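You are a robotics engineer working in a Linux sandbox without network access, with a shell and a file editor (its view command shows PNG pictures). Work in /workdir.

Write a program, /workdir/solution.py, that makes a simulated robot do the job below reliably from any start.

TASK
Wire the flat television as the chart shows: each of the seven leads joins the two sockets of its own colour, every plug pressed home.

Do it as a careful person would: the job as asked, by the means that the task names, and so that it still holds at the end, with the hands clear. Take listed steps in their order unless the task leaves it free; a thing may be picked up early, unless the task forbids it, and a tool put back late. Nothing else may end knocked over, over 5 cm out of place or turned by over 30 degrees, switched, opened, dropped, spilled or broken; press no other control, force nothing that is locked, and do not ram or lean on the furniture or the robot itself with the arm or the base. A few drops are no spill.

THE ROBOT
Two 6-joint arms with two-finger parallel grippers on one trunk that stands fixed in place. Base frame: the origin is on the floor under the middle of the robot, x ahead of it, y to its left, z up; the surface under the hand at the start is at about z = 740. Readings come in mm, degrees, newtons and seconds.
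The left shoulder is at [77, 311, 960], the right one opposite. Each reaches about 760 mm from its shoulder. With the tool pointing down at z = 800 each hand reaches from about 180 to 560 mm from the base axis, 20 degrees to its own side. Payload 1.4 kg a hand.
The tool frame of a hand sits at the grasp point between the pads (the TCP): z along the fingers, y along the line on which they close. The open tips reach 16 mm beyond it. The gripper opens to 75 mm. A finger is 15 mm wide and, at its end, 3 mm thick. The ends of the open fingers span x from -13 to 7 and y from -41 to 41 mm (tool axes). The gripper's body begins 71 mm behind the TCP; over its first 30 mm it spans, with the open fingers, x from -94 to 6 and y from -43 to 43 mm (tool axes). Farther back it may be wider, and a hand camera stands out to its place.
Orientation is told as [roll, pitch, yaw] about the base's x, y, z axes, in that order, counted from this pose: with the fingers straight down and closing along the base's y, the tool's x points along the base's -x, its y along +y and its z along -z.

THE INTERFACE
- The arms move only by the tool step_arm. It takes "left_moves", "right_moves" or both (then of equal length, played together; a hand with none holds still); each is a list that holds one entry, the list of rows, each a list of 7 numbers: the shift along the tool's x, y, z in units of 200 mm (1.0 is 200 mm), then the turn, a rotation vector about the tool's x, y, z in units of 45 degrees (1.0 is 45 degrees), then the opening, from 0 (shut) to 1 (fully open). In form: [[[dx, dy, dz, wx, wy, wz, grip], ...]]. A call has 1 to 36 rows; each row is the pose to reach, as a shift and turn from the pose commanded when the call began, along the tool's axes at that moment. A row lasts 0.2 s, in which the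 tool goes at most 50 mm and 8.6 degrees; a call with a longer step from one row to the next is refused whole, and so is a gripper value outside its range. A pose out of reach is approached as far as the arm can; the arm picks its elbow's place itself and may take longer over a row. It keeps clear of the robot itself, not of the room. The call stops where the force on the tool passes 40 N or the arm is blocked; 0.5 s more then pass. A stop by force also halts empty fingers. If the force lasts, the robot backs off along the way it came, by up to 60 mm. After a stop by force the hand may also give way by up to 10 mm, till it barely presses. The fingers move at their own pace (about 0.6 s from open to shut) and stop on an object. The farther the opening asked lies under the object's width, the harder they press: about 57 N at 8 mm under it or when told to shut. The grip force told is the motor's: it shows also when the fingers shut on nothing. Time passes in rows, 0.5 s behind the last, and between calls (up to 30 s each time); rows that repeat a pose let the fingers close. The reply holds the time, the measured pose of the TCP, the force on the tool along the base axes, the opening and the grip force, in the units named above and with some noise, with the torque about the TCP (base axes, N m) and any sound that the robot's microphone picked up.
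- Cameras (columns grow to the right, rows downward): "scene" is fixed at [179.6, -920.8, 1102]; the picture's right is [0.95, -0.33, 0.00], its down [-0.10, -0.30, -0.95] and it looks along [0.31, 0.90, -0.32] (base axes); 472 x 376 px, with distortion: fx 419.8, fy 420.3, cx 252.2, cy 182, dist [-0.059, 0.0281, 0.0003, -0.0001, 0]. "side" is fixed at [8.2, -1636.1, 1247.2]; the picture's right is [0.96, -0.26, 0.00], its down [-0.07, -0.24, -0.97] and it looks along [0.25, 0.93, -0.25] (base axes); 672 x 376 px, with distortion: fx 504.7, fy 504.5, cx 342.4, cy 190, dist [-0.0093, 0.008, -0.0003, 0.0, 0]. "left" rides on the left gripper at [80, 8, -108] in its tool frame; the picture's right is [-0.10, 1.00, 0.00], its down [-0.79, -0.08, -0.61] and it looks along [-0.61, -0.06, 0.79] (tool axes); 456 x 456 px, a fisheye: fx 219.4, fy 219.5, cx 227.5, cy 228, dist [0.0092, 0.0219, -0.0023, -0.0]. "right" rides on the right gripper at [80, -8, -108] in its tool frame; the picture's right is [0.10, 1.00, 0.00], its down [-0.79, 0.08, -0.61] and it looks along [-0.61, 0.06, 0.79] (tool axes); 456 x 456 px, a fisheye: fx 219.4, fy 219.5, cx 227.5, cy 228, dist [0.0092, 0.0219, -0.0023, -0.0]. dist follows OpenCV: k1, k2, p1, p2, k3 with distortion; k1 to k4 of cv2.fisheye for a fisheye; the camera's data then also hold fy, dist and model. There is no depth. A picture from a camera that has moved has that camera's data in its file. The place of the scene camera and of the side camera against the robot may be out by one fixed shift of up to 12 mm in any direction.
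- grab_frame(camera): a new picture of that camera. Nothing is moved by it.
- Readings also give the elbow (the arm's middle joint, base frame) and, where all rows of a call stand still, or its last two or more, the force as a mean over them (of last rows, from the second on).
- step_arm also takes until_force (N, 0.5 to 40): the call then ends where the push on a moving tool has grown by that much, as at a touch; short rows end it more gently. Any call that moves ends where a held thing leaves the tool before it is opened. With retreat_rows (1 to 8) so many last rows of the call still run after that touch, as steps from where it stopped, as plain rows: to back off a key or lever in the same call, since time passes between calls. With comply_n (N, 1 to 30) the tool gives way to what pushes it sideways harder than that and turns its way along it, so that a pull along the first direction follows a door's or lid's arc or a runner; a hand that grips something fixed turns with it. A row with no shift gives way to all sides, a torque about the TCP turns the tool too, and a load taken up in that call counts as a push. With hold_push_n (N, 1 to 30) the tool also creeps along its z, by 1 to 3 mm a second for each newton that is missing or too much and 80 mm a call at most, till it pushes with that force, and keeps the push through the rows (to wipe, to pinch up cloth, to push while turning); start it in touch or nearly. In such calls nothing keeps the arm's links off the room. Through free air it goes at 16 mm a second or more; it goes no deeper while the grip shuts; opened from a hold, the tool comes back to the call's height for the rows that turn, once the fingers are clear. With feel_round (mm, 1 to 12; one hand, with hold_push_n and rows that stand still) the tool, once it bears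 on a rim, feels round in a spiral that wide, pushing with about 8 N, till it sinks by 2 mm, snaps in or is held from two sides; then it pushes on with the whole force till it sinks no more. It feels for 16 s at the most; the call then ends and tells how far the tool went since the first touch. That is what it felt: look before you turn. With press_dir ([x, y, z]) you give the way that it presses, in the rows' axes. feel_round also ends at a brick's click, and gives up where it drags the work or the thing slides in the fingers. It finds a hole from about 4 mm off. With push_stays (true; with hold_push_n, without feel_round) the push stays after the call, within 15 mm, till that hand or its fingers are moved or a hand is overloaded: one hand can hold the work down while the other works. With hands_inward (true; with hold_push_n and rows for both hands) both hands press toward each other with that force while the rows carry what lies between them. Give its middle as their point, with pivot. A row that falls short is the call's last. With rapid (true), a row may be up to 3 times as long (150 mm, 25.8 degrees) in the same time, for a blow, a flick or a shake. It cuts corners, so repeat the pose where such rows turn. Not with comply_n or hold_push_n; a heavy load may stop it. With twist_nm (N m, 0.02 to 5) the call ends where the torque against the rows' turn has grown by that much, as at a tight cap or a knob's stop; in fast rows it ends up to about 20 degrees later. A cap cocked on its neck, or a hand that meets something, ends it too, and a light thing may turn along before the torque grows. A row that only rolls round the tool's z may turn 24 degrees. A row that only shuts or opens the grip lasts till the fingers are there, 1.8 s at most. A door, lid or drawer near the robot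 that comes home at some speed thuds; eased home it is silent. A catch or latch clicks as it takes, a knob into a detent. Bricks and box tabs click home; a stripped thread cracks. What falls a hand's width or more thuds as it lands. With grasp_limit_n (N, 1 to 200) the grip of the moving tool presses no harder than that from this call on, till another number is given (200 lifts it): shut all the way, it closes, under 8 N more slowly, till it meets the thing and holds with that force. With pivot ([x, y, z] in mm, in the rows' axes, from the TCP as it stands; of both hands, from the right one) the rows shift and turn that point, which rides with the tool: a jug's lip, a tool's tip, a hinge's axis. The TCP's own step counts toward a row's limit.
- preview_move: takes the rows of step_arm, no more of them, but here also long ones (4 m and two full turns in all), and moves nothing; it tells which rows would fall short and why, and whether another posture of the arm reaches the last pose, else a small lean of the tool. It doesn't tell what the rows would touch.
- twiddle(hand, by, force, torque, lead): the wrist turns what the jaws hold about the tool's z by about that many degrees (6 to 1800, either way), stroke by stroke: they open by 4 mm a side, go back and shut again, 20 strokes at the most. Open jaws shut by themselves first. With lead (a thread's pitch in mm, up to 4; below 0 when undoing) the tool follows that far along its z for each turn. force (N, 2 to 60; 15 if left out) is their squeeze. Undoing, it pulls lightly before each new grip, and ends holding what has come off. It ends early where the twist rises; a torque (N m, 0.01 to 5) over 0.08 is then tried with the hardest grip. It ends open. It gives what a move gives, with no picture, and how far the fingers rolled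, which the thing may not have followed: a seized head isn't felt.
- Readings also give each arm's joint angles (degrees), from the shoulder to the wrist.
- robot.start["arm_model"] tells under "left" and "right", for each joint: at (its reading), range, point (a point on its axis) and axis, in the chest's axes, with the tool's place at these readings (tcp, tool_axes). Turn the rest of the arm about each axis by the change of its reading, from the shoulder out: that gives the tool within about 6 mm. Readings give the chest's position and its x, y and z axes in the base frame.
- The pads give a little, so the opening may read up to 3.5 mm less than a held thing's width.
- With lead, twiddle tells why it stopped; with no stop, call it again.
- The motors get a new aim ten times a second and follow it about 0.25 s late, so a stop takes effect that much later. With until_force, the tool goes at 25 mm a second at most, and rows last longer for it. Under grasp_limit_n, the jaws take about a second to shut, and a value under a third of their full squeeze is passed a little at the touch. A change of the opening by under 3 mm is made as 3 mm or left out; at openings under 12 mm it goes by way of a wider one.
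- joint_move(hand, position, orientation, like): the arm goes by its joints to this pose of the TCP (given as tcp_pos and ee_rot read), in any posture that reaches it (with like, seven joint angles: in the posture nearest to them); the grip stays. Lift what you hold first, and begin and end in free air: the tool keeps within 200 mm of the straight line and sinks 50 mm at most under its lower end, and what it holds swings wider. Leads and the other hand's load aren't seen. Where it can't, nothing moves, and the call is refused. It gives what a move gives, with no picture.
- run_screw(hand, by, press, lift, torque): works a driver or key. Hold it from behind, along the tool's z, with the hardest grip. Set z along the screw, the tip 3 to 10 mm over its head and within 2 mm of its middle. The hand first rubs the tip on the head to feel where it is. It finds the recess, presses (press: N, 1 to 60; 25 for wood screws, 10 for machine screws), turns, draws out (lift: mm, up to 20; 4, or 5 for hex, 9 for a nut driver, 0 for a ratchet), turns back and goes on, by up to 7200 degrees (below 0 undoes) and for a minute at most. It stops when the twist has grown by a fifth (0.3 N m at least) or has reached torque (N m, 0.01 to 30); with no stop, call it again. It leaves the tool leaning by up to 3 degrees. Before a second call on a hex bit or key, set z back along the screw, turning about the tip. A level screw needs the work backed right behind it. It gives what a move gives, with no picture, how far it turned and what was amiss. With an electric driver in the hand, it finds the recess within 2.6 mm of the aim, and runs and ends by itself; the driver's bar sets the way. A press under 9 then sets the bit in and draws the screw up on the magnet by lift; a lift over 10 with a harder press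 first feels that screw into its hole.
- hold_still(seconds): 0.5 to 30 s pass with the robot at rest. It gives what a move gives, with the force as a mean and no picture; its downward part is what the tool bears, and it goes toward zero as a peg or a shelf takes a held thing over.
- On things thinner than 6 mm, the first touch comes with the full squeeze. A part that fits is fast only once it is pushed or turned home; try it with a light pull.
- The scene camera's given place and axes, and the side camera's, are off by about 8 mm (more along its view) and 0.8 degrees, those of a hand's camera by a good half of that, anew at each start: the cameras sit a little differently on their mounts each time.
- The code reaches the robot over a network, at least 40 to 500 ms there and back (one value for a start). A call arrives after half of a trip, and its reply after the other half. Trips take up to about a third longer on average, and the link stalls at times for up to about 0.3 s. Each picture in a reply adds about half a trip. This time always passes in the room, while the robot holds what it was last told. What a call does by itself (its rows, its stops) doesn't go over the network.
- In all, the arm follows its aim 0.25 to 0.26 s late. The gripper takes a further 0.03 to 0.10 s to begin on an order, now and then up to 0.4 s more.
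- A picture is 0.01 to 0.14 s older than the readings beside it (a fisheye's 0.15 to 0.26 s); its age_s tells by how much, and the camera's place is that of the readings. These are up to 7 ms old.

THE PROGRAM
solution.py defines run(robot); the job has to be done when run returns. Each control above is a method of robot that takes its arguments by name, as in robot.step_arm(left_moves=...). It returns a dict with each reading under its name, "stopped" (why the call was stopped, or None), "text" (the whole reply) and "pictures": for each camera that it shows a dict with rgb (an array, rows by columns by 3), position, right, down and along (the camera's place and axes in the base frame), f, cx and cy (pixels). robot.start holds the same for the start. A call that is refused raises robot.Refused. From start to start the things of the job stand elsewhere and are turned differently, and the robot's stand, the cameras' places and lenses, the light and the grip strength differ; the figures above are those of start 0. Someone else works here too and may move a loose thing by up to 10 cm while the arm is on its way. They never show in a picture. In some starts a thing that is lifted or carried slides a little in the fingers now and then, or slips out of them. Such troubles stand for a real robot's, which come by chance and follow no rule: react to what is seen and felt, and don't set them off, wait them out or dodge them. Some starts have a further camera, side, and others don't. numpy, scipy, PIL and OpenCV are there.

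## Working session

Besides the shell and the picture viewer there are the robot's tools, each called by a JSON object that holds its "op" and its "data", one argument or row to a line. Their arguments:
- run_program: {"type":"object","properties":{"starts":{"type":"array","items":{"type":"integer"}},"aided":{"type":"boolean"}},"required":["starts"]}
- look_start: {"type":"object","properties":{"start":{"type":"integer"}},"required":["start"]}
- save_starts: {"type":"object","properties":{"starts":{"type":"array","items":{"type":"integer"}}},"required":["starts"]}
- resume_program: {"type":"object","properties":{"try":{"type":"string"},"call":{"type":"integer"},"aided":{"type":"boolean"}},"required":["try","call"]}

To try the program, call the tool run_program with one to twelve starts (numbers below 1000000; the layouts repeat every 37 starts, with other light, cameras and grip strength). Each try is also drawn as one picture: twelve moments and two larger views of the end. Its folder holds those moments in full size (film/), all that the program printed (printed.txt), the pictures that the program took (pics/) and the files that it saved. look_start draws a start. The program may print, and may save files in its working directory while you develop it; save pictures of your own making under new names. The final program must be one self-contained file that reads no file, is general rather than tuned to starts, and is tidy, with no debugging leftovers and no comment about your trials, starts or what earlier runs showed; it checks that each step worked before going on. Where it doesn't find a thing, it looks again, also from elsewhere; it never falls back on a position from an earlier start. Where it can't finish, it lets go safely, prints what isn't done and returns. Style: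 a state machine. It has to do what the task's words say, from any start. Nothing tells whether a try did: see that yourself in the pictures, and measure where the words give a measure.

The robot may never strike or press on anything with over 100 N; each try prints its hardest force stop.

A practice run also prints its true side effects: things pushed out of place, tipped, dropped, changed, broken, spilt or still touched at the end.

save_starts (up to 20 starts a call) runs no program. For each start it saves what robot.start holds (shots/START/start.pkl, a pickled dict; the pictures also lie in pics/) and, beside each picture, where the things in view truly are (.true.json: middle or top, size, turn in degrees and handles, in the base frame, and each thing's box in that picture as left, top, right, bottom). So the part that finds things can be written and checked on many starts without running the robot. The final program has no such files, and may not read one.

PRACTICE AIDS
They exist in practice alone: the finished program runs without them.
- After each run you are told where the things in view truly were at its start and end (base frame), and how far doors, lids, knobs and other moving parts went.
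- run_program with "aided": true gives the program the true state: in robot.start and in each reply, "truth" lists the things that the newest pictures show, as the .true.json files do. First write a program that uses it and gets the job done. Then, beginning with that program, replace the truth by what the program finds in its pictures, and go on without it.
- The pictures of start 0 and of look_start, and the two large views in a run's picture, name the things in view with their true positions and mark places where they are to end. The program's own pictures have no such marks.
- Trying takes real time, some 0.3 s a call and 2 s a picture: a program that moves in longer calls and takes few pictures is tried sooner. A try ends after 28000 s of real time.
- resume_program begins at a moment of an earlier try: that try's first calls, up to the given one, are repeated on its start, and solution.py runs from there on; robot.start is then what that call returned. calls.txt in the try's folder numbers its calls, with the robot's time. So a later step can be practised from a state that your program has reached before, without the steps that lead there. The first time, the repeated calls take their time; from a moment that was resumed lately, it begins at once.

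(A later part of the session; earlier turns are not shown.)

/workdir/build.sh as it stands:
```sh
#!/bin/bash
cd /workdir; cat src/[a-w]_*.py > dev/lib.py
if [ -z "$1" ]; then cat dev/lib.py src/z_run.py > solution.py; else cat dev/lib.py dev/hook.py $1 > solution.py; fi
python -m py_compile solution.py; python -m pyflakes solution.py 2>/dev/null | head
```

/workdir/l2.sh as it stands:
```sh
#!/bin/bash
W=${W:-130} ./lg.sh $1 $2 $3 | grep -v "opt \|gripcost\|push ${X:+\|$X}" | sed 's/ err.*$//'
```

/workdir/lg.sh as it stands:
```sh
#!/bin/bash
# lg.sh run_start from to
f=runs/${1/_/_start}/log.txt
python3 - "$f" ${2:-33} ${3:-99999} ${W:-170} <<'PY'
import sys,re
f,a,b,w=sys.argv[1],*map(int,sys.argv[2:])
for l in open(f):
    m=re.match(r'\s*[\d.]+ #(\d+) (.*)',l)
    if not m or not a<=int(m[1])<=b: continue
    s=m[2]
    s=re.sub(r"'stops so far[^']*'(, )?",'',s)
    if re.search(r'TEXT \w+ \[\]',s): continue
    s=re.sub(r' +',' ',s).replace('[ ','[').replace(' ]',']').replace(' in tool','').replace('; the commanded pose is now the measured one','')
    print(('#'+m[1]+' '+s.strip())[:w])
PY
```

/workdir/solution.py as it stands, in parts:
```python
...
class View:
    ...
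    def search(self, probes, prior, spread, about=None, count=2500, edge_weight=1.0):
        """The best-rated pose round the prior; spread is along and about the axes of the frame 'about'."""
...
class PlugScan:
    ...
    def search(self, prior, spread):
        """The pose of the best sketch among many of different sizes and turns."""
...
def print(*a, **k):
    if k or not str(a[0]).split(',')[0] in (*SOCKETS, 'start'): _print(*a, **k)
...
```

```bash
cd /workdir; python sm.py 040 2>&1 | tail -1; python sm.py 040 | head -12 | sed -E 's/ (TO|TH|F|S|SV|I|END)#[0-9]+(\+P)?( |$)/ /g; s/ (TO|TH|F|S|SV|I|END)#[0-9]+(\+P)?( |$)/ /g' | cut -c1-420; grep -h "RATED" runs/040_*/log.txt | cut -c1-90
```

```text
{'END': 12, 'F': 85, 'F!gives': 1, 'I': 12, 'S': 170, 'S!noin': 2, 'SV': 12, 'TH': 118, 'TH!bad': 1, 'TH!gives': 7, 'TH!meet': 1, 'TH!pinch': 2, 'TO': 139, 'TO!bad': 7, 'enterFalse': 34, 'enterTrue': 174, 'pressFalse': 6, 'pressTrue': 168}
40: [None] [green] TH#81 S#101-+P [white] TH#194 [red] TH#309 [blue] TO#365!bad S#425+P [yellow] TO#495!bad [brown] TO#609!bad [orange] S#716+P [None] 
45: [None] [blue] S#87+P [green] TH#186 [orange] S#279-+P S#327--+p--+p!noin S#406--+p-+p-!noin [white] TH#574 S#589-+P [red] TH#683 TO#710!bad [yellow] TH#816 [brown] TO#906 [None] 
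51: [None] [red] TH#81 [brown] S#177+P [white] S#242+P [green] TO#343 [blue] TH#420 [yellow] TH#517 [orange] S#616+P [None] 
54: [None] [blue] S#82+P S#98-+P [green] S#178+P [yellow] TH#256 [orange] S#366+P [white] TH#461 [red] TH#569 S#600-+P [brown] TO#675 [None] 
76: [None] [green] TH#64!bad S#134-+P [white] TH#175!gives TH#195!gives S#262-+P [red] S#335+P [blue] S#402+P [yellow] TO#463 [orange] S#557+P [brown] TO#650 [None] 
78: [None] [green] TH#82 [orange] S#167+P [white] TH#237!gives S#309+P [red] S#401+P [blue] TH#495 S#512---+P [yellow] TH#638 S#686-+P [brown] TH#762 [None] 
80: [None] [white] S#82-+P [red] S#162+P [green] TO#217 [blue] S#297---+P [yellow] TH#389 [orange] TH#499!gives S#563+P [brown] S#623+P [None] 
82: [None] [blue] S#77+P [green] TH#161 [yellow] TH#257!gives [orange] S#367+P S#397-+P [white] TO#466!bad TO#479!bad S#546+P [red] TH#613 S#657--+P [brown] TO#738!bad [None] 
85: [None] [blue] TH#79 [green] S#182+P [yellow] TH#262 [orange] S#374+P S#417-+p+p+P [white] TH#552 [red] TH#652 S#669-+P S#712-+P [brown] TH#788 S#803-+P [None] 
88: [None] [red] TH#81 [brown] S#165+P [white] TH#212!pinch S#276+P [green] TO#334 [blue] TH#415 [yellow] TH#514!meet S#588+P [orange] S#647+P [None] 
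91: [None] [blue] F#32!gives S#101+P [green] S#194+P [yellow] TH#281!gives S#348-+P [orange] TH#407!gives S#468+P [white] TH#536 [red] TH#645 S#674-+P [brown] TO#760 [None] 
93: [None] [green] S#83+P S#94-+P [white] TH#167!pinch S#234+P [red] S#288-+P [blue] TH#358 [yellow] TH#454 [orange] S#559+P [brown] TH#655 [None] 
1492.1 #785  RATED 14 bro1:0.52/2 gre0:0.60/6 ora1:0.61/5 red1:0.80/7 bro0:0.83/4 gre1:0.8
1874.4 #957  RATED 14 ora0:0.63/4 ora1:0.75/4 whi1:0.75/8 bro0:0.78/3 yel0:0.84/2 bro1:0.8
1355.2 #685  RATED 14 bro1:0.63/2 gre0:0.74/6 blu1:0.77/4 yel0:0.77/2 yel1:0.85/4 bro0:0.8
1444.7 #728  RATED 14 gre1:0.66/5 yel0:0.67/2 bro1:0.67/2 gre0:0.67/6 bro0:0.80/4 red0:0.8
1608.3 #704  RATED 14 bro1:0.48/2 gre1:0.72/5 yel0:0.75/2 yel1:0.88/5 red1:0.91/7 bro0:0.9
1663.6 #834  RATED 14 bro1:0.77/2 blu0:0.79/5 gre0:0.81/6 bro0:0.84/5 ora0:0.87/4 whi1:0.8
1453.3 #660  RATED 14 bro0:0.58/3 yel0:0.58/2 ora1:0.74/4 gre1:0.76/5 ora0:0.77/4 gre0:0.8
1570.2 #832  RATED 14 blu1:0.58/4 bro1:0.60/2 bro0:0.71/3 yel0:0.78/2 red1:0.96/7 gre0:0.9
1771.4 #898  RATED 14 ora0:0.59/4 bro1:0.64/2 bro0:0.76/3 yel0:0.81/2 ora1:0.84/5 gre1:0.8
1467.1 #716  RATED 14 bro1:0.49/2 whi1:0.63/8 bro0:0.66/4 gre1:0.67/4 yel0:0.72/2 red1:0.9
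1597.1 #811  RATED 14 bro1:0.79/2 gre0:0.84/6 bro0:0.84/3 red0:0.89/8 ora1:0.96/6 gre1:0.9
1621.5 #727  RATED 14 bro1:0.49/2 bro0:0.64/3 ora0:0.81/4 gre1:0.84/5 yel1:0.89/4 gre0:0.9
```

```bash
cd /workdir && X="hands\|opt\|plug [lr]" ./l2.sh 040_45 327 530 | cut -c1-135 | grep -v "grip \|TEXT" | head -70; echo; X="hands\|opt\|plug [lr]" ./l2.sh 040_85 417 520 | cut -c1-135 | grep -v "grip \|TEXT" | head -30
```

```text
#327 SEAT orange left ('left', ('orange', 0), 0, False) {'left': (44, 3, 'w')}
#330 tip [-2.2 3.2 48.3] h 46.9 rot [-18.4 14. -0.] true [-10.5 7.6 51.4] 173.0 26
#332 tip [-4. -6.8 9.2] h 6.4 rot [-11.3 16. 2.7] true [-13.6 -5.7 12.6] 176.0 25
#334 tip [-5. -3.9 7.5] h 4.0 rot [-11.7 15.8 1.3] true [-14.8 -2.4 10.7] 175.0 25
#336 ENTER [-5.5 -4. 0.5] (16.0, 12.0) [-0.3 39.9 -17.9] False
#339 tip [-4.7 -4.4 10.2] h 7.0 rot [-11.6 15.7 2.] true [-14.4 -2.7 13.7] 175.0 26
#342 tip [-6.7 -4. 0.2] h -4.5 rot [-12.7 15.9 1.8] true [-15.6 -3.4 4.2] 175.0 26
#344 tip [-11.8 -1. 3.5] h -5.2 rot [-11.7 17.3 2.3] true [-21.1 2.6 5.5] 175.0 27
#346 tip [-6.2 -5.6 8.1] h 3.7 rot [-11.4 16.2 2.2] true [-15.1 -3.5 11.] 175.0 26
#347 FEEL {'left': np.float64(3.9177081680012993), 'right': 0.0}
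#348 ENTER [-5.5 -4. 0.5] (16.0, 12.0) [1. 39.3 -16.8] False
#351 tip [-1.6 2.1 8.7] h 7.4 rot [9.3 18.9 -2.5] true [-9.8 2.8 11.4] 178.0 30
#353 ENTER [-2. 4. 0.5] (19.0, -12.0) [0.8 -1.9 -3.3] True
#369 PRESS False
#372 tip [-4. -8.5 8.5] h 6.0 rot [-9.6 12.4 0.3] true [-13.8 -6.6 11.4] 176.0 26
#374 tip [-8.8 -4.1 9.2] h 3.9 rot [-12.6 11.8 1.9] true [-19. -2.6 11.8] 176.0 26
#376 ENTER [-9. -4. 0.5] (12.0, 12.0) [-12.2 5.8 -7.9] False
#379 tip [-5. -4.5 7.5] h 3.0 rot [-11.2 23. 2.6] true [-13. -2.8 11.] 175.0 37
#382 tip [-6.3 -3.4 0.4] h -5.2 rot [-13.1 22.8 1.9] true [-15. -3. 4.8] 174.0 37
#382 FEEL {'left': np.float64(5.361364126799545), 'right': 0.0}
#383 ENTER [-6. -4. 0.5] (23.0, 12.0) [2.8 35.5 -15.7] False
#386 tip [-1.1 4. 8.8] h 8.1 rot [11.1 14.3 -1.8] true [-10.8 5.2 11.2] -178.0 31
#388 ENTER [1. 4. 0.5] (14.0, -12.0) [0.4 -1.9 -3.2] True
#404 PRESS False
#405 SETBACK the plug does not go in
#405 RECOVER orange left {'left': (44, 5, 'w')}
#406 rise lag [14.4 12.5]
#406 SEAT orange left ('left', ('orange', 0), 0, False) {'left': (44, 5, 'w')}
#409 tip [-0.5 -1.1 48.2] h 47.8 rot [-12.2 14.4 0.3] true [-9.4 0.6 51.] 176.0 26
#411 tip [-3.7 -5.1 10.] h 7.4 rot [-10.1 15. 1.8] true [-13.7 -3.3 13.8] 178.0 28
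#413 ENTER [-5.5 -4. 0.5] (16.0, 12.0) [3.4 37.8 -15.9] False
#416 tip [-5.4 -4.2 8.] h 4.2 rot [-10.9 15.8 1.9] true [-14.7 -2.3 10.8] 176.0 30
#419 tip [-5.1 -2.6 0.9] h -2.6 rot [-11. 15.8 1.3] true [-14.3 -1.3 5.8] 176.0 30
#419 FEEL {'left': np.float64(6.323222468501269), 'right': 0.0}
#420 ENTER [-5.5 -4. 0.5] (16.0, 12.0) [1.6 46.1 -16.] False
#423 tip [-1.6 2.7 8.7] h 7.3 rot [9.4 19.1 -1.9] true [-10.3 3.7 11.2] -178.0 36
#425 ENTER [-2. 4. 0.5] (19.0, -12.0) [0.7 -1.8 -2.4] True
#441 PRESS False
#444 tip [-9.3 -6. 8.7] h 3.0 rot [-10.1 12.4 1.6] true [-19.3 -3.7 12.2] 178.0 28
#446 ENTER [-9. -4. 0.5] (12.0, 12.0) [-12.3 3.8 -6.3] False
#449 tip [-3.4 -3.6 9.5] h 6.5 rot [-10.4 22.6 2.4] true [-13.2 -1.9 13.1] 176.0 39
#452 tip [-6. -3.3 1.3] h -4.0 rot [-12.3 22.4 2.6] true [-14.9 -2.7 6.3] 175.0 39
#452 FEEL {'left': np.float64(6.63514560077945), 'right': 0.0}
#453 ENTER [-6. -4. 0.5] (23.0, 12.0) [0.9 0.4 -1.8] True
#469 PRESS False
#472 tip [-4.8 4.4 9.9] h 6.3 rot [11.2 35. -1.1] true [-12.5 4.9 12.2] -177.0 33
#474 tip [-2.4 4.9 2.2] h 1.5 rot [10.4 14.9 -2.8] true [-11.8 5.8 4.4] 180.0 17
#476 tip [1.2 3.8 8.] h 8.3 rot [11.8 14.2 -1.9] true [-8.3 4.8 10.] -179.0 18
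#478 ENTER [1. 4. 0.5] (14.0, -12.0) [-6.2 -35.4 -12.1] False
#479 SETBACK the plug does not go in
#479 RECOVER orange left {'left': (64, 4, 'w')}
#480 rise lag [13.7 12.4]
#480 TAKE_OVER orange right -90 ('left', ('orange', 0), 0, False) {'left': (64, 4, 'w')}
#480 pass 0.34 [585. 88. 953.] [-78. 91. 111.] [77. 99. 74.]
#493 TAKE_OVER orange left 52 ('left', ('orange', 0), 0, False) {'right': (-97, 11, 'w')}
#493 pass 0.24 [600. 80. 939.] [80. 81. 103.] [-71. 90. 74.]
#506 SEAT orange left ('left', ('orange', 0), 0, False) {'left': (52, 2, 'w')}
#509 tip [-1.6 0.4 47.5] h 46.7 rot [-11.9 14.4 -0.4] true [-7.9 4.2 49.7] 177.0 19
#511 tip [-2.5 -8. 11.3] h 10.0 rot [-13.5 15.7 2.4] true [-10.6 -6.6 13.1] 179.0 21
#513 tip [-4.2 -3.6 8.6] h 6.5 rot [-11.5 15.9 1.7] true [-11.8 -2.7 11.1] 179.0 21
#515 ENTER [-5.5 -4. 0.5] (16.0, 12.0) [-1.4 0.7 -4.2] True
#522 PRESS True
#522 RELEASE orange left ('left', ('orange', 0), 0, False) {'left': (52, 3, 'w')}
#525 rise lag [10.4 9.2]
#525 FETCH white left ('left', ('white', 1), -90, False) {}
#527 lead white 0.94 [407.9 -195.4 744.] [642.3 -230. 744.]
#527 pick right 1.06 [411. -196. 759.] 87 False
#527 pick right 1.29 [639. -230. 760.] -60 False
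#530 lead white 0.89 [415.4 -194.9 744.] [505.8 -204.2 744.]
#530 pick right 1.06 [417. -195. 759.] 87 False

#417 SEAT orange left ('left', ('orange', 0), 0, False) {'left': (50, 2, 'w')}
#420 tip [-4.2 3.7 47.9] h 45.5 rot [-10.5 14.5 1.1] true [19.5 -9.4 44.6] 168.0 18
#422 tip [-4.4 -7.7 9.3] h 6.8 rot [-12.2 15.7 1.2] true [18.8 -22.6 6.] 167.0 21
#424 tip [-5.6 -3.5 7.4] h 4.1 rot [-13.1 16. 1.8] true [17.2 -18.9 3.3] 168.0 21
#426 ENTER [-5.5 -4. 0.5] (16.0, 12.0) [-3.1 33.5 -16.8] False
#429 tip [-6.2 -4.8 9.4] h 5.8 rot [-12.2 15.9 1.] true [17.1 -20. 6.] 168.0 19
#432 tip [-3.2 -5.7 6.7] h 4.9 rot [-11.9 15.6 2.] true [19.8 -21.8 5.1] 168.0 21
#434 tip [1.6 -6. 4.] h 4.9 rot [-12.1 15.7 1.9] true [24. -21.3 -1.3] 168.0 21
#436 tip [-5.8 -2.4 6.5] h 3.1 rot [-11.4 15.8 2.5] true [17.4 -16.6 2.9] 168.0 21
#438 tip [-6.6 -2.9 4.5] h 0.6 rot [-11.1 16.1 1.7] true [16.5 -17.8 1.] 167.0 21
#440 tip [-4.6 -4.2 7.5] h 4.8 rot [-12.5 16. 1.4] true [17.7 -19.4 4.1] 167.0 22
#441 FEEL {'left': np.float64(-4.05976686209439), 'right': 0.0}
#442 ENTER [-5.5 -4. 0.5] (16.0, 12.0) [0.6 0.5 -6.4] True
#458 PRESS False
#461 tip [-2.8 4.9 9.5] h 7.6 rot [11.6 19.3 -2.6] true [16.9 -9. 5.8] 172.0 33
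#463 ENTER [-2. 4. 0.5] (19.0, -12.0) [0.2 -2.1 -5.9] True
#479 PRESS False
#482 tip [-9.1 -9.4 8.8] h 4.2 rot [-11. 12.5 1.8] true [12. -24.1 6.] 167.0 24
#484 tip [-8. -4.2 8.1] h 4.3 rot [-11.7 11.8 1.6] true [13.7 -18.6 5.8] 167.0 24
#486 ENTER [-9. -4. 0.5] (12.0, 12.0) [-0.6 0.5 -6.8] True
#502 PRESS True
#502 RELEASE orange left ('left', ('orange', 0), 0, False) {'left': (50, 5, 'w')}
#505 rise lag [14.6 12.9]
#505 FETCH white left ('left', ('white', 1), -90, False) {}
#507 lead white 0.83 [377.8 -263.5 744.] [614.5 -260.9 744.]
#507 pick right 1.20 [380. -264. 759.] 87 False
#510 lead white 0.87 [385. -261.4 744.] [475.8 -257.9 744.]
#510 pick right 1.20 [384. -262. 759.] 87 False
#520 TAKE_OVER white left -90 ('left', ('white', 1), -90, False) {'right': (82, 4, 'n')}
#520 pass 0.21 [274. 16. 1075.] [107. 48. 73.] [-50. 45. 116.]
```

```bash
cd /workdir && cp -r src dev/src_040 && ./build.sh && wc -l solution.py && head -48 solution.py && tail -8 solution.py && python - <<'E'
import ast,re,collections
s=open('solution.py').read(); t=ast.parse(s)
words=collections.Counter(re.findall(r'[A-Za-z_]\w*',s))
names=set()
for n in ast.walk(t):
    if isinstance(n,(ast.FunctionDef,ast.ClassDef)): names.add(n.name)
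    if isinstance(n,ast.Name) and isinstance(n.ctx,ast.Store): names.add(n.id)
    if isinstance(n,ast.Attribute) and isinstance(n.ctx,ast.Store): names.add(n.attr)
    if isinstance(n,ast.alias): names.add((n.asname or n.name).split('.')[0])
print('used once:',[n for n in names if words[n]<2])
for f in ast.walk(t):
    if isinstance(f,ast.FunctionDef):
        st={n.id for n in ast.walk(f) if isinstance(n,ast.Name) and isinstance(n.ctx,ast.Store)}|{a.arg for a in f.args.args}
        ld={n.id for n in ast.walk(f) if isinstance(n,ast.Name) and isinstance(n.ctx,ast.Load)}
        u=st-ld-{'_','self','cls'}
        if u: print(f.name,u)
print([l for l in s.split('\n') if re.search(r'truth|trial|debug|open\(|pickle|earlier|TODO|print\(',l)])
print(max(map(len,s.split('\n'))))
E
```

```text
2347 solution.py
"""Wire the flat television: seven leads, each between the two sockets of its colour.

A hand picks a lead up by one plug.  The hands then take plugs from each other, hanging or held, till one of them
has a grip with which it reaches the socket.  It sets the plug's tongue into the slot by sight and touch, and presses
till the plug snaps home.  Everything is found with the hands' cameras.  The class Job is the state machine:

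    survey -> decide -> fetch | take_hanging | take_over | seat -> release | unplug | lay_down -> decide ...
    decide -> inspect -> decide | finish;  any Setback -> recover -> decide | lay_down | give_up

Lengths are in mm, angles in degrees, forces in N; poses are 4x4 matrices.
"""
from collections import Counter
from contextlib import suppress
from functools import cache, cached_property, partial
from itertools import product

import cv2
import numpy as np
from scipy import ndimage
from scipy.optimize import least_squares
from scipy.spatial.transform import Rotation

HANDS = ("left", "right")
OTHER = {"left": "right", "right": "left"}
SIDE = {"left": 1, "right": -1}
X, Y, Z = np.eye(3)
TABLE_Z, TABLE_EDGE = 740.0, 170.0


# ---------------------------------------------------------------- geometry

def norm(v):
    return np.linalg.norm(v, axis=-1)


def unit(v):
    return v / np.maximum(norm(v), 1e-9)[..., None]


def frame(rot=np.eye(3), at=(0, 0, 0)):
    rot, at = np.asarray(rot, float), np.asarray(at, float)
    pose = np.zeros(np.broadcast_shapes(rot.shape[:-2], at.shape[:-1]) + (4, 4))
    pose[..., :3, :3], pose[..., :3, 3], pose[..., 3, 3] = rot, at, 1
    return pose


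def shift(*by):
    return frame(at=by[0] if len(by) == 1 else np.stack(np.broadcast_arrays(*by), -1))
        self.travel(PARK)
        return None




def run(robot):
    Job(robot).run()
used once: []
['                print(f"{self.colour or \'start\'}, {state.__name__}: {setback}")', '        print(f"Not wired: {\', \'.join(missing)}." if missing else "All seven leads are wired.")']
120
```

```bash
cd /workdir && cat build.sh && python - <<'E'
import re
s=open('build.sh').read()
if 'n{4,}' not in s:
    s+='''python3 - <<'PY'
import re
s=open('solution.py').read(); open('solution.py','w').write(re.sub(r'\\n{4,}','\\n\\n\\n',s))
PY
'''
    open('build.sh','w').write(s)
E
./build.sh && tail -7 solution.py && python -c "import ast;ast.parse(open('solution.py').read())" && md5sum solution.py && cp solution.py dev/final_041.py; grep -n "^ *#" solution.py | cut -c1-140
```

```text
#!/bin/bash
cd /workdir; cat src/[a-w]_*.py > dev/lib.py
if [ -z "$1" ]; then cat dev/lib.py src/z_run.py > solution.py; else cat dev/lib.py dev/hook.py $1 > solution.py; fi
python -m py_compile solution.py; python -m pyflakes solution.py 2>/dev/null | head
    def finish(self):
        self.travel(PARK)
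        return None


def run(robot):
    Job(robot).run()
b47a88f5f8d52ae220506f2b1316bb1b  solution.py
30:# ---------------------------------------------------------------- geometry
99:# ---------------------------------------------------------------- the arms
149:# ---------------------------------------------------------------- pictures
157:# The outline of a finger as its camera sees it: x, distance from the pad's face, z.
454:# ---------------------------------------------------------------- the television and its plugs
456:# The television's frame lies in the plane of the sockets' tops; each slot is long along its y.
490:# A plug's frame lies in the middle of its body: z points to the tongue, x across its 13 mm, y across its 16 mm.
557:        # What lies behind the plug is guessed from the pixels round it, and trusted as far as these are alike.
565:        # Each face has one shade of the body's colour, or of grey; the light may fade along the plug.
716:# ---------------------------------------------------------------- leads lying about
749:        # So thin, brown shows little hue; but no other cable is both warmer and less red than the ground.
847:# ---------------------------------------------------------------- planning
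849:# Balls (x, y, z, radius) that stand for a hand; a finger's y counts from its pad.
858:# Where a hanging lead would meet the fingers' roots or the gripper's body, or pass on the wrong side of them.
1014:# ---------------------------------------------------------------- how plugs are held and seated
1231:# ---------------------------------------------------------------- moving
1387:# ---------------------------------------------------------------- both arms and the lead between them
1668:# ---------------------------------------------------------------- the job
1672:# The views of the television from which an arm is calibrated: yaw, pitch, distance, and how far aside it looks.
1674:# The views in which each hand looks over the seated plugs: the point that it looks at, yaw and pitch.
1676:# Small turns of a grip that may bring it within the joints' limits.
1680:# Each go at a socket: how far behind and beside the slot's middle the tip lands, and how far the plug leans.
1685:# Each push on a plug that has entered: the force, and the leans and spins through which the plug is rocked.
1722:    # ---- looking round and deciding
1802:    # ---- fetching a lead
1833:                # A lead that has curled up can only be followed for a stretch.
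1892:    # ---- taking a plug
1922:                # The gripper's body has met the cable; laid flatter, it stands back from it.
2074:    # ---- seating a plug
2223:    # ---- setbacks and the end
```

{"op": "run_program", "data": {
  "starts": [20,21,22,23,24,25,26,27,28,29,30,31],
  "aided": false
}}

```text
start 20: the program ran to its end; ended at 1720 s after 760 calls; force stops 2, the hardest at 40 N; side effects: none; picture: runs/041_start20/film.png
truly, at the start (base frame, mm): brown lead middle [386.0, -273.0, 744.0]; brown plug middle [275.0, -270.0, 748.0], turned -91.0 degrees; brown plug middle [496.0, -276.0, 748.0], turned -91.0 degrees; orange lead middle [333.0, 438.0, 744.0]; orange plug middle [213.0, 451.0, 748.0], turned -96.0 degrees; orange plug middle [453.0, 424.0, 748.0], turned -96.0 degrees; red lead middle [384.0, -369.0, 744.0]; red plug middle [265.0, -417.0, 748.0], turned -68.0 degrees; red plug middle [503.0, -322.0, 748.0], turned -69.0 degrees; blue lead middle [304.0, 271.0, 745.0]; blue plug middle [184.0, 288.0, 748.0], turned -103.0 degrees; blue plug middle [424.0, 278.0, 748.0], turned -79.0 degrees; yellow lead middle [324.0, 278.0, 744.0]; yellow plug middle [200.0, 247.0, 748.0], turned -84.0 degrees; yellow plug middle [439.0, 332.0, 748.0], turned -63.0 degrees; white lead middle [317.0, -221.0, 744.0]
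truly, at the end (base frame, mm): brown lead middle [323.0, 199.0, 807.0]; brown plug middle [379.0, 186.0, 786.0], turned -178.0 degrees; brown plug middle [303.0, 214.0, 786.0], turned 179.0 degrees; orange lead middle [486.0, 141.0, 845.0]; orange plug middle [461.0, 192.0, 786.0], turned -178.0 degrees; orange plug middle [508.0, 97.0, 786.0], turned -1.0 degrees; red lead middle [405.0, 57.0, 845.0]; red plug middle [418.0, -9.0, 786.0], turned 1.0 degrees; red plug middle [417.0, 112.0, 786.0], turned 1.0 degrees; blue lead middle [453.0, -7.0, 820.0]; blue plug middle [506.0, 32.0, 786.0], turned -179.0 degrees; blue plug middle [448.0, -58.0, 786.0], turned 0.0 degrees; yellow lead middle [344.0, -129.0, 803.0]; yellow plug middle [423.0, -119.0, 786.0], turned 1.0 degrees; yellow plug middle [306.0, -144.0, 787.0], turned 1.0 degrees; white lead middle [318.0, 25.0, 834.0]
green, seat: the plug does not go in
green, seat: the plug does not go in
All seven leads are wired.

start 21: the program ran to its end; ended at 1286 s after 657 calls; force stops 0; side effects: none; picture: runs/041_start21/film.png
truly, at the start (base frame, mm): brown lead middle [316.0, -297.0, 744.0]; brown plug middle [209.0, -267.0, 748.0], turned -106.0 degrees; brown plug middle [422.0, -326.0, 748.0], turned -106.0 degrees; orange lead middle [420.0, 473.0, 744.0]; orange plug middle [302.0, 500.0, 748.0], turned -103.0 degrees; orange plug middle [537.0, 445.0, 748.0], turned -103.0 degrees; red lead middle [445.0, -266.0, 744.0]; red plug middle [318.0, -251.0, 748.0], turned -97.0 degrees; red plug middle [572.0, -281.0, 748.0], turned -97.0 degrees; blue lead middle [487.0, 271.0, 744.0]; blue plug middle [367.0, 291.0, 748.0], turned -100.0 degrees; blue plug middle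 [607.0, 250.0, 748.0], turned -100.0 degrees; yellow lead middle [479.0, 337.0, 744.0]; yellow plug middle [356.0, 373.0, 748.0], turned -106.0 degrees; yellow plug middle [602.0, 302.0, 748.0], turned -106.0 degrees; white lead middle [353.0, -192.0, 744.0]
truly, at the end (base frame, mm): brown lead middle [377.0, 234.0, 816.0]; brown plug middle [416.0, 193.0, 786.0], turned 177.0 degrees; brown plug middle [342.0, 226.0, 786.0], turned 178.0 degrees; orange lead middle [524.0, 149.0, 816.0]; orange plug middle [498.0, 192.0, 786.0], turned -4.0 degrees; orange plug middle [538.0, 94.0, 786.0], turned -4.0 degrees; red lead middle [445.0, 49.0, 848.0]; red plug middle [440.0, -5.0, 786.0], turned -4.0 degrees; red plug middle [448.0, 116.0, 786.0], turned -3.0 degrees; blue lead middle [510.0, -20.0, 842.0]; blue plug middle [531.0, 30.0, 786.0], turned 177.0 degrees; blue plug middle [466.0, -56.0, 786.0], turned 176.0 degrees; yellow lead middle [362.0, -101.0, 825.0]; yellow plug middle [437.0, -115.0, 786.0], turned -3.0 degrees; yellow plug middle [318.0, -130.0, 786.0], turned 175.0 degrees; white lead middle [353.0, 52.0, 835.0]
green, fetch: the fingers do not get round the plug
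All seven leads are wired.

start 22: the program ran to its end; ended at 1759 s after 741 calls; force stops 1, the hardest at 40 N; side effects: none; picture: runs/041_start22/film.png
truly, at the start (base frame, mm): brown lead middle [281.0, -244.0, 744.0]; brown plug middle [184.0, -296.0, 748.0], turned -62.0 degrees; brown plug middle [378.0, -191.0, 748.0], turned -62.0 degrees; orange lead middle [510.0, 429.0, 744.0]; orange plug middle [390.0, 428.0, 748.0], turned -90.0 degrees; orange plug middle [631.0, 432.0, 748.0], turned -88.0 degrees; red lead middle [407.0, -277.0, 744.0]; red plug middle [280.0, -261.0, 748.0], turned -95.0 degrees; red plug middle [532.0, -301.0, 748.0], turned -103.0 degrees; blue lead middle [367.0, 325.0, 744.0]; blue plug middle [245.0, 325.0, 748.0], turned -90.0 degrees; blue plug middle [488.0, 325.0, 748.0], turned -90.0 degrees; yellow lead middle [337.0, 427.0, 744.0]; yellow plug middle [214.0, 392.0, 748.0], turned -74.0 degrees; yellow plug middle [461.0, 462.0, 748.0], turned -74.0 degrees; white lead middle [370.0, -176.0, 744.0]
truly, at the end (base frame, mm): brown lead middle [309.0, 245.0, 804.0]; brown plug middle [365.0, 232.0, 786.0], turned -176.0 degrees; brown plug middle [288.0, 255.0, 786.0], turned -176.0 degrees; orange lead middle [478.0, 190.0, 842.0]; orange plug middle [448.0, 242.0, 786.0], turned -175.0 degrees; orange plug middle [500.0, 150.0, 786.0], turned 3.0 degrees; red lead middle [379.0, 103.0, 820.0]; red plug middle [416.0, 40.0, 786.0], turned 4.0 degrees; red plug middle [408.0, 159.0, 786.0], turned -174.0 degrees; blue lead middle [450.0, 50.0, 829.0]; blue plug middle [502.0, 85.0, 786.0], turned 5.0 degrees; blue plug middle [449.0, -8.0, 786.0], turned -177.0 degrees;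 yellow lead middle [363.0, -98.0, 817.0]; yellow plug middle [428.0, -70.0, 786.0], turned 5.0 degrees; yellow plug middle [312.0, -100.0, 786.0], turned 2.0 degrees; white lead middle [328.0, 86.0, 825.0]
white, seat: the plug has shifted in the fingers
white, take_over: the plug is not well between the fingers
white, recover: row 1 steps farther than a row can; nothing moved
blue, take_hanging: the hanging plug is not to be seen
All seven leads are wired.

start 23: the program ran to its end; ended at 2841 s after 1238 calls; force stops 0; side effects: none; picture: runs/041_start23/film.png
truly, at the start (base frame, mm): brown lead middle [487.0, -211.0, 745.0]; brown plug middle [379.0, -234.0, 748.0], turned -81.0 degrees; brown plug middle [593.0, -180.0, 748.0], turned -71.0 degrees; orange lead middle [616.0, 503.0, 744.0]; orange plug middle [500.0, 468.0, 748.0], turned -73.0 degrees; orange plug middle [731.0, 537.0, 748.0], turned -73.0 degrees; red lead middle [577.0, -318.0, 744.0]; red plug middle [451.0, -302.0, 748.0], turned -97.0 degrees; red plug middle [704.0, -335.0, 748.0], turned -97.0 degrees; blue lead middle [491.0, 370.0, 744.0]; blue plug middle [369.0, 361.0, 748.0], turned -86.0 degrees; blue plug middle [612.0, 378.0, 748.0], turned -86.0 degrees; yellow lead middle [605.0, 411.0, 744.0]; yellow plug middle [490.0, 355.0, 748.0], turned -63.0 degrees; yellow plug middle [724.0, 461.0, 748.0], turned -70.0 degrees; white lead middle [609.0, -208.0, 744.0]
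truly, at the end (base frame, mm): brown lead middle [498.0, 248.0, 800.0]; brown plug middle [520.0, 225.0, 786.0], turned -10.0 degrees; brown plug middle [451.0, 268.0, 786.0], turned 170.0 degrees; orange lead middle [607.0, 156.0, 837.0]; orange plug middle [627.0, 111.0, 786.0], turned -14.0 degrees; orange plug middle [601.0, 214.0, 786.0], turned 170.0 degrees; red lead middle [540.0, 85.0, 846.0]; red plug middle [516.0, 27.0, 786.0], turned 167.0 degrees; red plug middle [541.0, 145.0, 786.0], turned -14.0 degrees; blue lead middle [595.0, -5.0, 809.0]; blue plug middle [612.0, 48.0, 786.0], turned -10.0 degrees; blue plug middle [535.0, -28.0, 786.0], turned 168.0 degrees; yellow lead middle [440.0, -61.0, 841.0]; yellow plug middle [499.0, -82.0, 786.0], turned -12.0 degrees; yellow plug middle [379.0, -80.0, 786.0], turned -10.0 degrees; white lead middle [422.0, 82.0, 800.0]
blue, take_hanging: the fingers do not get round the plug
orange, seat: the hand is held back
orange, take_over: the plug is not well between the fingers
orange, take_hanging: the hands cannot meet at the hanging plug
orange, take_hanging: the hands cannot meet at the hanging plug
orange, take_hanging: the hands cannot meet at the hanging plug
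brown, seat: the hand is held back
brown, seat: a move was stopped (stopped in row 14 (right hand): the arm was blocked (hand on the other arm); the commanded pose is now the measured one)
brown, take_over: a move was stopped (stopped in row 12 (right hand): the held thing left the tool; the commanded pose is now the measured one)
yellow, take_hanging: a move was stopped (out of reach)
All seven leads are wired.

start 24: the program ran to its end; ended at 1800 s after 833 calls; force stops 0; side effects: none; picture: runs/041_start24/film.png
truly, at the start (base frame, mm): brown lead middle [549.0, -305.0, 744.0]; brown plug middle [440.0, -287.0, 748.0], turned -99.0 degrees; brown plug middle [658.0, -323.0, 748.0], turned -99.0 degrees; orange lead middle [557.0, 431.0, 744.0]; orange plug middle [442.0, 469.0, 748.0], turned -109.0 degrees; orange plug middle [671.0, 392.0, 748.0], turned -109.0 degrees; red lead middle [581.0, -393.0, 744.0]; red plug middle [455.0, -369.0, 748.0], turned -101.0 degrees; red plug middle [707.0, -416.0, 748.0], turned -101.0 degrees; blue lead middle [580.0, 309.0, 744.0]; blue plug middle [459.0, 317.0, 748.0], turned -94.0 degrees; blue plug middle [702.0, 300.0, 748.0], turned -94.0 degrees; yellow lead middle [437.0, 334.0, 744.0]; yellow plug middle [310.0, 312.0, 748.0], turned -80.0 degrees; yellow plug middle [563.0, 356.0, 748.0], turned -80.0 degrees; white lead middle [418.0, -232.0, 744.0]
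truly, at the end (base frame, mm): brown lead middle [402.0, 181.0, 825.0]; brown plug middle [447.0, 170.0, 786.0], turned 179.0 degrees; brown plug middle [373.0, 201.0, 786.0], turned 178.0 degrees; orange lead middle [564.0, 133.0, 838.0]; orange plug middle [529.0, 172.0, 786.0], turned 177.0 degrees; orange plug middle [571.0, 75.0, 786.0], turned -4.0 degrees; red lead middle [468.0, 45.0, 794.0]; red plug middle [481.0, 94.0, 786.0], turned -2.0 degrees; red plug middle [476.0, -26.0, 786.0], turned 177.0 degrees; blue lead middle [524.0, -27.0, 845.0]; blue plug middle [567.0, 10.0, 786.0], turned -4.0 degrees; blue plug middle [504.0, -78.0, 786.0], turned -3.0 degrees; yellow lead middle [397.0, -138.0, 811.0]; yellow plug middle [476.0, -137.0, 786.0], turned 179.0 degrees; yellow plug middle [357.0, -154.0, 786.0], turned -3.0 degrees; white lead middle [400.0, 30.0, 795.0]
red, take_hanging: the hands cannot meet at the hanging plug
brown, take_over: the plug sits badly in the fingers
All seven leads are wired.

start 25: the program crashed; ended at 912 s after 405 calls; force stops 0; side effects: none; picture: runs/041_start25/film.png
truly, at the start (base frame, mm): brown lead middle [534.0, -329.0, 744.0]; brown plug middle [427.0, -354.0, 748.0], turned -76.0 degrees; brown plug middle [641.0, -302.0, 748.0], turned -76.0 degrees; orange lead middle [352.0, 309.0, 744.0]; orange plug middle [244.0, 254.0, 748.0], turned -63.0 degrees; orange plug middle [460.0, 364.0, 748.0], turned -63.0 degrees; red lead middle [379.0, -425.0, 744.0]; red plug middle [255.0, -455.0, 748.0], turned -76.0 degrees; red plug middle [504.0, -395.0, 748.0], turned -77.0 degrees; blue lead middle [449.0, 260.0, 744.0]; blue plug middle [327.0, 269.0, 748.0], turned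 -95.0 degrees; blue plug middle [570.0, 250.0, 748.0], turned -95.0 degrees; yellow lead middle [372.0, 240.0, 744.0]; yellow plug middle [251.0, 200.0, 748.0], turned -71.0 degrees; yellow plug middle [493.0, 282.0, 748.0], turned -69.0 degrees; white lead middle [417.0, -311.0, 744.0]
truly, at the end (base frame, mm): brown lead middle [534.0, -329.0, 744.0]; brown plug middle [427.0, -354.0, 748.0], turned -76.0 degrees; brown plug middle [641.0, -302.0, 748.0], turned -76.0 degrees; orange lead middle [352.0, 309.0, 744.0]; orange plug middle [244.0, 254.0, 748.0], turned -63.0 degrees; orange plug middle [460.0, 364.0, 748.0], turned -63.0 degrees; red lead middle [379.0, -425.0, 744.0]; red plug middle [255.0, -455.0, 748.0], turned -76.0 degrees; red plug middle [504.0, -395.0, 748.0], turned -77.0 degrees; blue lead middle [559.0, -47.0, 797.0]; blue plug middle [572.0, 4.0, 786.0], turned 6.0 degrees; blue plug middle [524.0, -93.0, 786.0], turned 5.0 degrees; yellow lead middle [446.0, -169.0, 849.0]; yellow plug middle [506.0, -155.0, 786.0], turned 8.0 degrees; yellow plug middle [392.0, -192.0, 786.0], turned 8.0 degrees; white lead middle [420.0, -310.0, 744.0]
white, fetch: a move was stopped (stopped in row 5 (right hand): the held thing left the tool; the commanded pose is now the measured one)
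white, fetch: the plug is not well between the fingers
Traceback (most recent call last):
  File "solution.py", line 2345, in run
    Job(robot).run()
    ~~~~~~~~~~~~~~^^
  File "solution.py", line 1704, in run
    state, done = state(), state
                  ~~~~~^^
  File "solution.py", line 1866, in fetch
    self.decoys += [course[0]] * (score < 0.4 or self.in_a_row > 0)
                   ~~~~~~~~~~~~^~~~~~~~~~~~~~~~~~~~~~~~~~~~~~~~~~~~
TypeError: can't multiply sequence by non-int of type 'numpy.bool'

start 26: the program ran to its end; ended at 1577 s after 773 calls; force stops 1, the hardest at 40 N; side effects: none; picture: runs/041_start26/film.png
truly, at the start (base frame, mm): brown lead middle [360.0, -255.0, 744.0]; brown plug middle [252.0, -276.0, 748.0], turned -81.0 degrees; brown plug middle [467.0, -226.0, 748.0], turned -73.0 degrees; orange lead middle [421.0, 528.0, 744.0]; orange plug middle [301.0, 539.0, 748.0], turned -95.0 degrees; orange plug middle [541.0, 516.0, 748.0], turned -95.0 degrees; red lead middle [442.0, -244.0, 744.0]; red plug middle [323.0, -197.0, 748.0], turned -112.0 degrees; red plug middle [561.0, -292.0, 748.0], turned -112.0 degrees; blue lead middle [485.0, 321.0, 744.0]; blue plug middle [376.0, 375.0, 748.0], turned -116.0 degrees; blue plug middle [594.0, 267.0, 748.0], turned -116.0 degrees; yellow lead middle [411.0, 395.0, 744.0]; yellow plug middle [283.0, 384.0, 748.0], turned -86.0 degrees; yellow plug middle [538.0, 410.0, 748.0], turned -82.0 degrees; white lead middle [362.0, -172.0, 744.0]
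truly, at the end (base frame, mm): brown lead middle [256.0, 283.0, 812.0]; brown plug middle [218.0, 266.0, 786.0], turned -174.0 degrees; brown plug middle [297.0, 248.0, 786.0], turned -174.0 degrees; orange lead middle [379.0, 211.0, 811.0]; orange plug middle [378.0, 262.0, 786.0], turned 7.0 degrees; orange plug middle [435.0, 175.0, 786.0], turned -173.0 degrees; red lead middle [352.0, 119.0, 849.0]; red plug middle [357.0, 58.0, 786.0], turned 7.0 degrees; red plug middle [343.0, 178.0, 786.0], turned 8.0 degrees; blue lead middle [405.0, 59.0, 842.0]; blue plug middle [441.0, 110.0, 786.0], turned 7.0 degrees; blue plug middle [393.0, 13.0, 786.0], turned 5.0 degrees; yellow lead middle [303.0, -44.0, 828.0]; yellow plug middle [375.0, -50.0, 786.0], turned -172.0 degrees; yellow plug middle [261.0, -87.0, 786.0], turned 7.0 degrees; white lead middle [264.0, 83.0, 834.0]
yellow, take_hanging: a move was stopped (out of reach)
yellow, take_hanging: a move was stopped (out of reach)
All seven leads are wired.

start 27: the program ran to its end; ended at 1598 s after 753 calls; force stops 1, the hardest at 40 N; side effects: none; picture: runs/041_start27/film.png
truly, at the start (base frame, mm): brown lead middle [444.0, -212.0, 745.0]; brown plug middle [339.0, -182.0, 748.0], turned -99.0 degrees; brown plug middle [541.0, -264.0, 748.0], turned -125.0 degrees; orange lead middle [556.0, 482.0, 744.0]; orange plug middle [446.0, 433.0, 748.0], turned -66.0 degrees; orange plug middle [665.0, 534.0, 748.0], turned -63.0 degrees; red lead middle [495.0, -214.0, 744.0]; red plug middle [382.0, -275.0, 748.0], turned -63.0 degrees; red plug middle [610.0, -157.0, 748.0], turned -68.0 degrees; blue lead middle [519.0, 402.0, 744.0]; blue plug middle [399.0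, 383.0, 748.0], turned -78.0 degrees; blue plug middle [640.0, 412.0, 748.0], turned -88.0 degrees; yellow lead middle [420.0, 473.0, 744.0]; yellow plug middle [298.0, 511.0, 748.0], turned -107.0 degrees; yellow plug middle [542.0, 432.0, 748.0], turned -109.0 degrees; white lead middle [591.0, -82.0, 744.0]
truly, at the end (base frame, mm): brown lead middle [382.0, 297.0, 818.0]; brown plug middle [418.0, 281.0, 786.0], turned -170.0 degrees; brown plug middle [338.0, 295.0, 786.0], turned 10.0 degrees; orange lead middle [530.0, 255.0, 844.0]; orange plug middle [498.0, 300.0, 786.0], turned 12.0 degrees; orange plug middle [559.0, 213.0, 786.0], turned 10.0 degrees; red lead middle [472.0, 150.0, 844.0]; red plug middle [487.0, 95.0, 786.0], turned -169.0 degrees; red plug middle [467.0, 213.0, 786.0], turned -168.0 degrees; blue lead middle [553.0, 91.0, 845.0]; blue plug middle [568.0, 149.0, 786.0], turned -169.0 degrees; blue plug middle [525.0, 51.0, 786.0], turned 11.0 degrees; yellow lead middle [448.0, -25.0, 843.0]; yellow plug middle [510.0, -12.0, 786.0], turned -172.0 degrees; yellow plug middle [398.0, -56.0, 786.0], turned -172.0 degrees; white lead middle [376.0, 118.0, 831.0]
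All seven leads are wired.

start 28: the program ran to its end; ended at 1438 s after 715 calls; force stops 0; side effects: none; picture: runs/041_start28/film.png
truly, at the start (base frame, mm): brown lead middle [502.0, -190.0, 745.0]; brown plug middle [414.0, -258.0, 748.0], turned -52.0 degrees; brown plug middle [591.0, -125.0, 748.0], turned -57.0 degrees; orange lead middle [533.0, 460.0, 744.0]; orange plug middle [413.0, 475.0, 748.0], turned -96.0 degrees; orange plug middle [653.0, 446.0, 748.0], turned -97.0 degrees; red lead middle [355.0, -231.0, 744.0]; red plug middle [227.0, -222.0, 748.0], turned -94.0 degrees; red plug middle [483.0, -241.0, 748.0], turned -96.0 degrees; blue lead middle [420.0, 350.0, 744.0]; blue plug middle [298.0, 336.0, 748.0], turned -83.0 degrees; blue plug middle [541.0, 363.0, 748.0], turned -84.0 degrees; yellow lead middle [457.0, 439.0, 744.0]; yellow plug middle [333.0, 406.0, 748.0], turned -80.0 degrees; yellow plug middle [579.0, 479.0, 748.0], turned -75.0 degrees; white lead middle [441.0, -213.0, 744.0]
truly, at the end (base frame, mm): brown lead middle [331.0, 255.0, 813.0]; brown plug middle [370.0, 237.0, 786.0], turned 179.0 degrees; brown plug middle [295.0, 268.0, 786.0], turned 179.0 degrees; orange lead middle [462.0, 183.0, 831.0]; orange plug middle [452.0, 239.0, 786.0], turned 0.0 degrees; orange plug middle [494.0, 141.0, 786.0], turned -2.0 degrees; red lead middle [408.0, 101.0, 849.0]; red plug middle [400.0, 40.0, 786.0], turned -3.0 degrees; red plug middle [404.0, 161.0, 786.0], turned -2.0 degrees; blue lead middle [464.0, 32.0, 847.0]; blue plug middle [490.0, 77.0, 786.0], turned 179.0 degrees; blue plug middle [428.0, -11.0, 786.0], turned 177.0 degrees; yellow lead middle [320.0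, -78.0, 809.0]; yellow plug middle [400.0, -69.0, 786.0], turned -2.0 degrees; yellow plug middle [281.0, -88.0, 786.0], turned 176.0 degrees; white lead middle [298.0, 89.0, 821.0]
All seven leads are wired.

start 29: the program ran to its end; ended at 1603 s after 726 calls; force stops 1, the hardest at 40 N; side effects: none; picture: runs/041_start29/film.png
truly, at the start (base frame, mm): brown lead middle [457.0, -282.0, 744.0]; brown plug middle [350.0, -307.0, 748.0], turned -79.0 degrees; brown plug middle [564.0, -252.0, 748.0], turned -73.0 degrees; orange lead middle [522.0, 457.0, 744.0]; orange plug middle [402.0, 470.0, 748.0], turned -96.0 degrees; orange plug middle [642.0, 444.0, 748.0], turned -96.0 degrees; red lead middle [395.0, -286.0, 744.0]; red plug middle [271.0, -318.0, 748.0], turned -76.0 degrees; red plug middle [520.0, -256.0, 748.0], turned -78.0 degrees; blue lead middle [527.0, 295.0, 744.0]; blue plug middle [407.0, 319.0, 748.0], turned -101.0 degrees; blue plug middle [646.0, 271.0, 748.0], turned -101.0 degrees; yellow lead middle [497.0, 392.0, 744.0]; yellow plug middle [369.0, 380.0, 748.0], turned -86.0 degrees; yellow plug middle [623.0, 411.0, 748.0], turned -81.0 degrees; white lead middle [421.0, -221.0, 744.0]
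truly, at the end (base frame, mm): brown lead middle [345.0, 187.0, 828.0]; brown plug middle [401.0, 182.0, 786.0], turned -5.0 degrees; brown plug middle [328.0, 217.0, 786.0], turned -5.0 degrees; orange lead middle [489.0, 108.0, 817.0]; orange plug middle [483.0, 179.0, 786.0], turned 174.0 degrees; orange plug middle [520.0, 80.0, 786.0], turned -7.0 degrees; red lead middle [428.0, 40.0, 849.0]; red plug middle [419.0, -16.0, 786.0], turned -7.0 degrees; red plug middle [431.0, 104.0, 786.0], turned -4.0 degrees; blue lead middle [466.0, -22.0, 845.0]; blue plug middle [512.0, 16.0, 786.0], turned -4.0 degrees; blue plug middle [444.0, -68.0, 786.0], turned 176.0 degrees; yellow lead middle [341.0, -106.0, 813.0]; yellow plug middle [413.0, -125.0, 786.0], turned -4.0 degrees; yellow plug middle [294.0, -137.0, 786.0], turned 173.0 degrees; white lead middle [328.0, 37.0, 839.0]
orange, take_over: the plug is out of reach
All seven leads are wired.

start 30: the program ran to its end; ended at 1719 s after 808 calls; force stops 1, the hardest at 40 N; side effects: none; picture: runs/041_start30/film.png
truly, at the start (base frame, mm): brown lead middle [380.0, -286.0, 745.0]; brown plug middle [271.0, -280.0, 747.0], turned 173.0 degrees; brown plug middle [486.0, -259.0, 746.0], turned -138.0 degrees; orange lead middle [526.0, 397.0, 744.0]; orange plug middle [406.0, 380.0, 748.0], turned -82.0 degrees; orange plug middle [646.0, 413.0, 748.0], turned -82.0 degrees; red lead middle [472.0, -401.0, 744.0]; red plug middle [345.0, -422.0, 748.0], turned -81.0 degrees; red plug middle [598.0, -381.0, 748.0], turned -81.0 degrees; blue lead middle [481.0, 255.0, 744.0]; blue plug middle [359.0, 255.0, 748.0], turned -90.0 degrees; blue plug middle [603.0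, 255.0, 748.0], turned -90.0 degrees; yellow lead middle [506.0, 337.0, 744.0]; yellow plug middle [380.0, 315.0, 748.0], turned -80.0 degrees; yellow plug middle [632.0, 360.0, 748.0], turned -80.0 degrees; white lead middle [443.0, -291.0, 745.0]
truly, at the end (base frame, mm): brown lead middle [290.0, 156.0, 816.0]; brown plug middle [259.0, 134.0, 786.0], turned -166.0 degrees; brown plug middle [340.0, 128.0, 786.0], turned -164.0 degrees; orange lead middle [465.0, 123.0, 811.0]; orange plug middle [418.0, 154.0, 786.0], turned 17.0 degrees; orange plug middle [487.0, 74.0, 786.0], turned 16.0 degrees; red lead middle [396.0, 0.0, 842.0]; red plug middle [426.0, -51.0, 786.0], turned -167.0 degrees; red plug middle [395.0, 65.0, 786.0], turned -165.0 degrees; blue lead middle [476.0, -46.0, 843.0]; blue plug middle [502.0, 11.0, 786.0], turned 15.0 degrees; blue plug middle [468.0, -92.0, 786.0], turned 13.0 degrees; yellow lead middle [397.0, -176.0, 804.0]; yellow plug middle [460.0, -156.0, 786.0], turned 16.0 degrees; yellow plug middle [352.0, -209.0, 786.0], turned 16.0 degrees; white lead middle [337.0, -19.0, 844.0]
white, take_hanging: the fingers do not get round the plug
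All seven leads are wired.

start 31: the program ran to its end; ended at 1400 s after 671 calls; force stops 0; side effects: none; picture: runs/041_start31/film.png
truly, at the start (base frame, mm): brown lead middle [503.0, -361.0, 744.0]; brown plug middle [396.0, -390.0, 748.0], turned -75.0 degrees; brown plug middle [609.0, -332.0, 748.0], turned -75.0 degrees; orange lead middle [601.0, 413.0, 744.0]; orange plug middle [488.0, 457.0, 748.0], turned -111.0 degrees; orange plug middle [713.0, 369.0, 748.0], turned -111.0 degrees; red lead middle [569.0, -310.0, 744.0]; red plug middle [441.0, -308.0, 748.0], turned -87.0 degrees; red plug middle [696.0, -320.0, 748.0], turned -96.0 degrees; blue lead middle [426.0, 273.0, 745.0]; blue plug middle [306.0, 287.0, 748.0], turned -92.0 degrees; blue plug middle [545.0, 248.0, 748.0], turned -103.0 degrees; yellow lead middle [430.0, 262.0, 744.0]; yellow plug middle [310.0, 218.0, 748.0], turned -77.0 degrees; yellow plug middle [550.0, 308.0, 748.0], turned -75.0 degrees; white lead middle [470.0, -298.0, 744.0]
truly, at the end (base frame, mm): brown lead middle [471.0, 163.0, 811.0]; brown plug middle [503.0, 139.0, 786.0], turned 173.0 degrees; brown plug middle [431.0, 175.0, 786.0], turned -6.0 degrees; orange lead middle [602.0, 84.0, 839.0]; orange plug middle [585.0, 136.0, 786.0], turned 175.0 degrees; orange plug middle [620.0, 36.0, 786.0], turned -5.0 degrees; red lead middle [537.0, 3.0, 846.0]; red plug middle [518.0, -59.0, 786.0], turned 172.0 degrees; red plug middle [531.0, 61.0, 786.0], turned -8.0 degrees; blue lead middle [576.0, -77.0, 831.0]; blue plug middle [611.0, -29.0, 786.0], turned 175.0 degrees; blue plug middle [542.0, -112.0, 786.0], turned -7.0 degrees; yellow lead middle [441.0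, -200.0, 819.0]; yellow plug middle [511.0, -168.0, 786.0], turned -5.0 degrees; yellow plug middle [391.0, -178.0, 786.0], turned -6.0 degrees; white lead middle [417.0, -5.0, 811.0]
All seven leads are wired.
```

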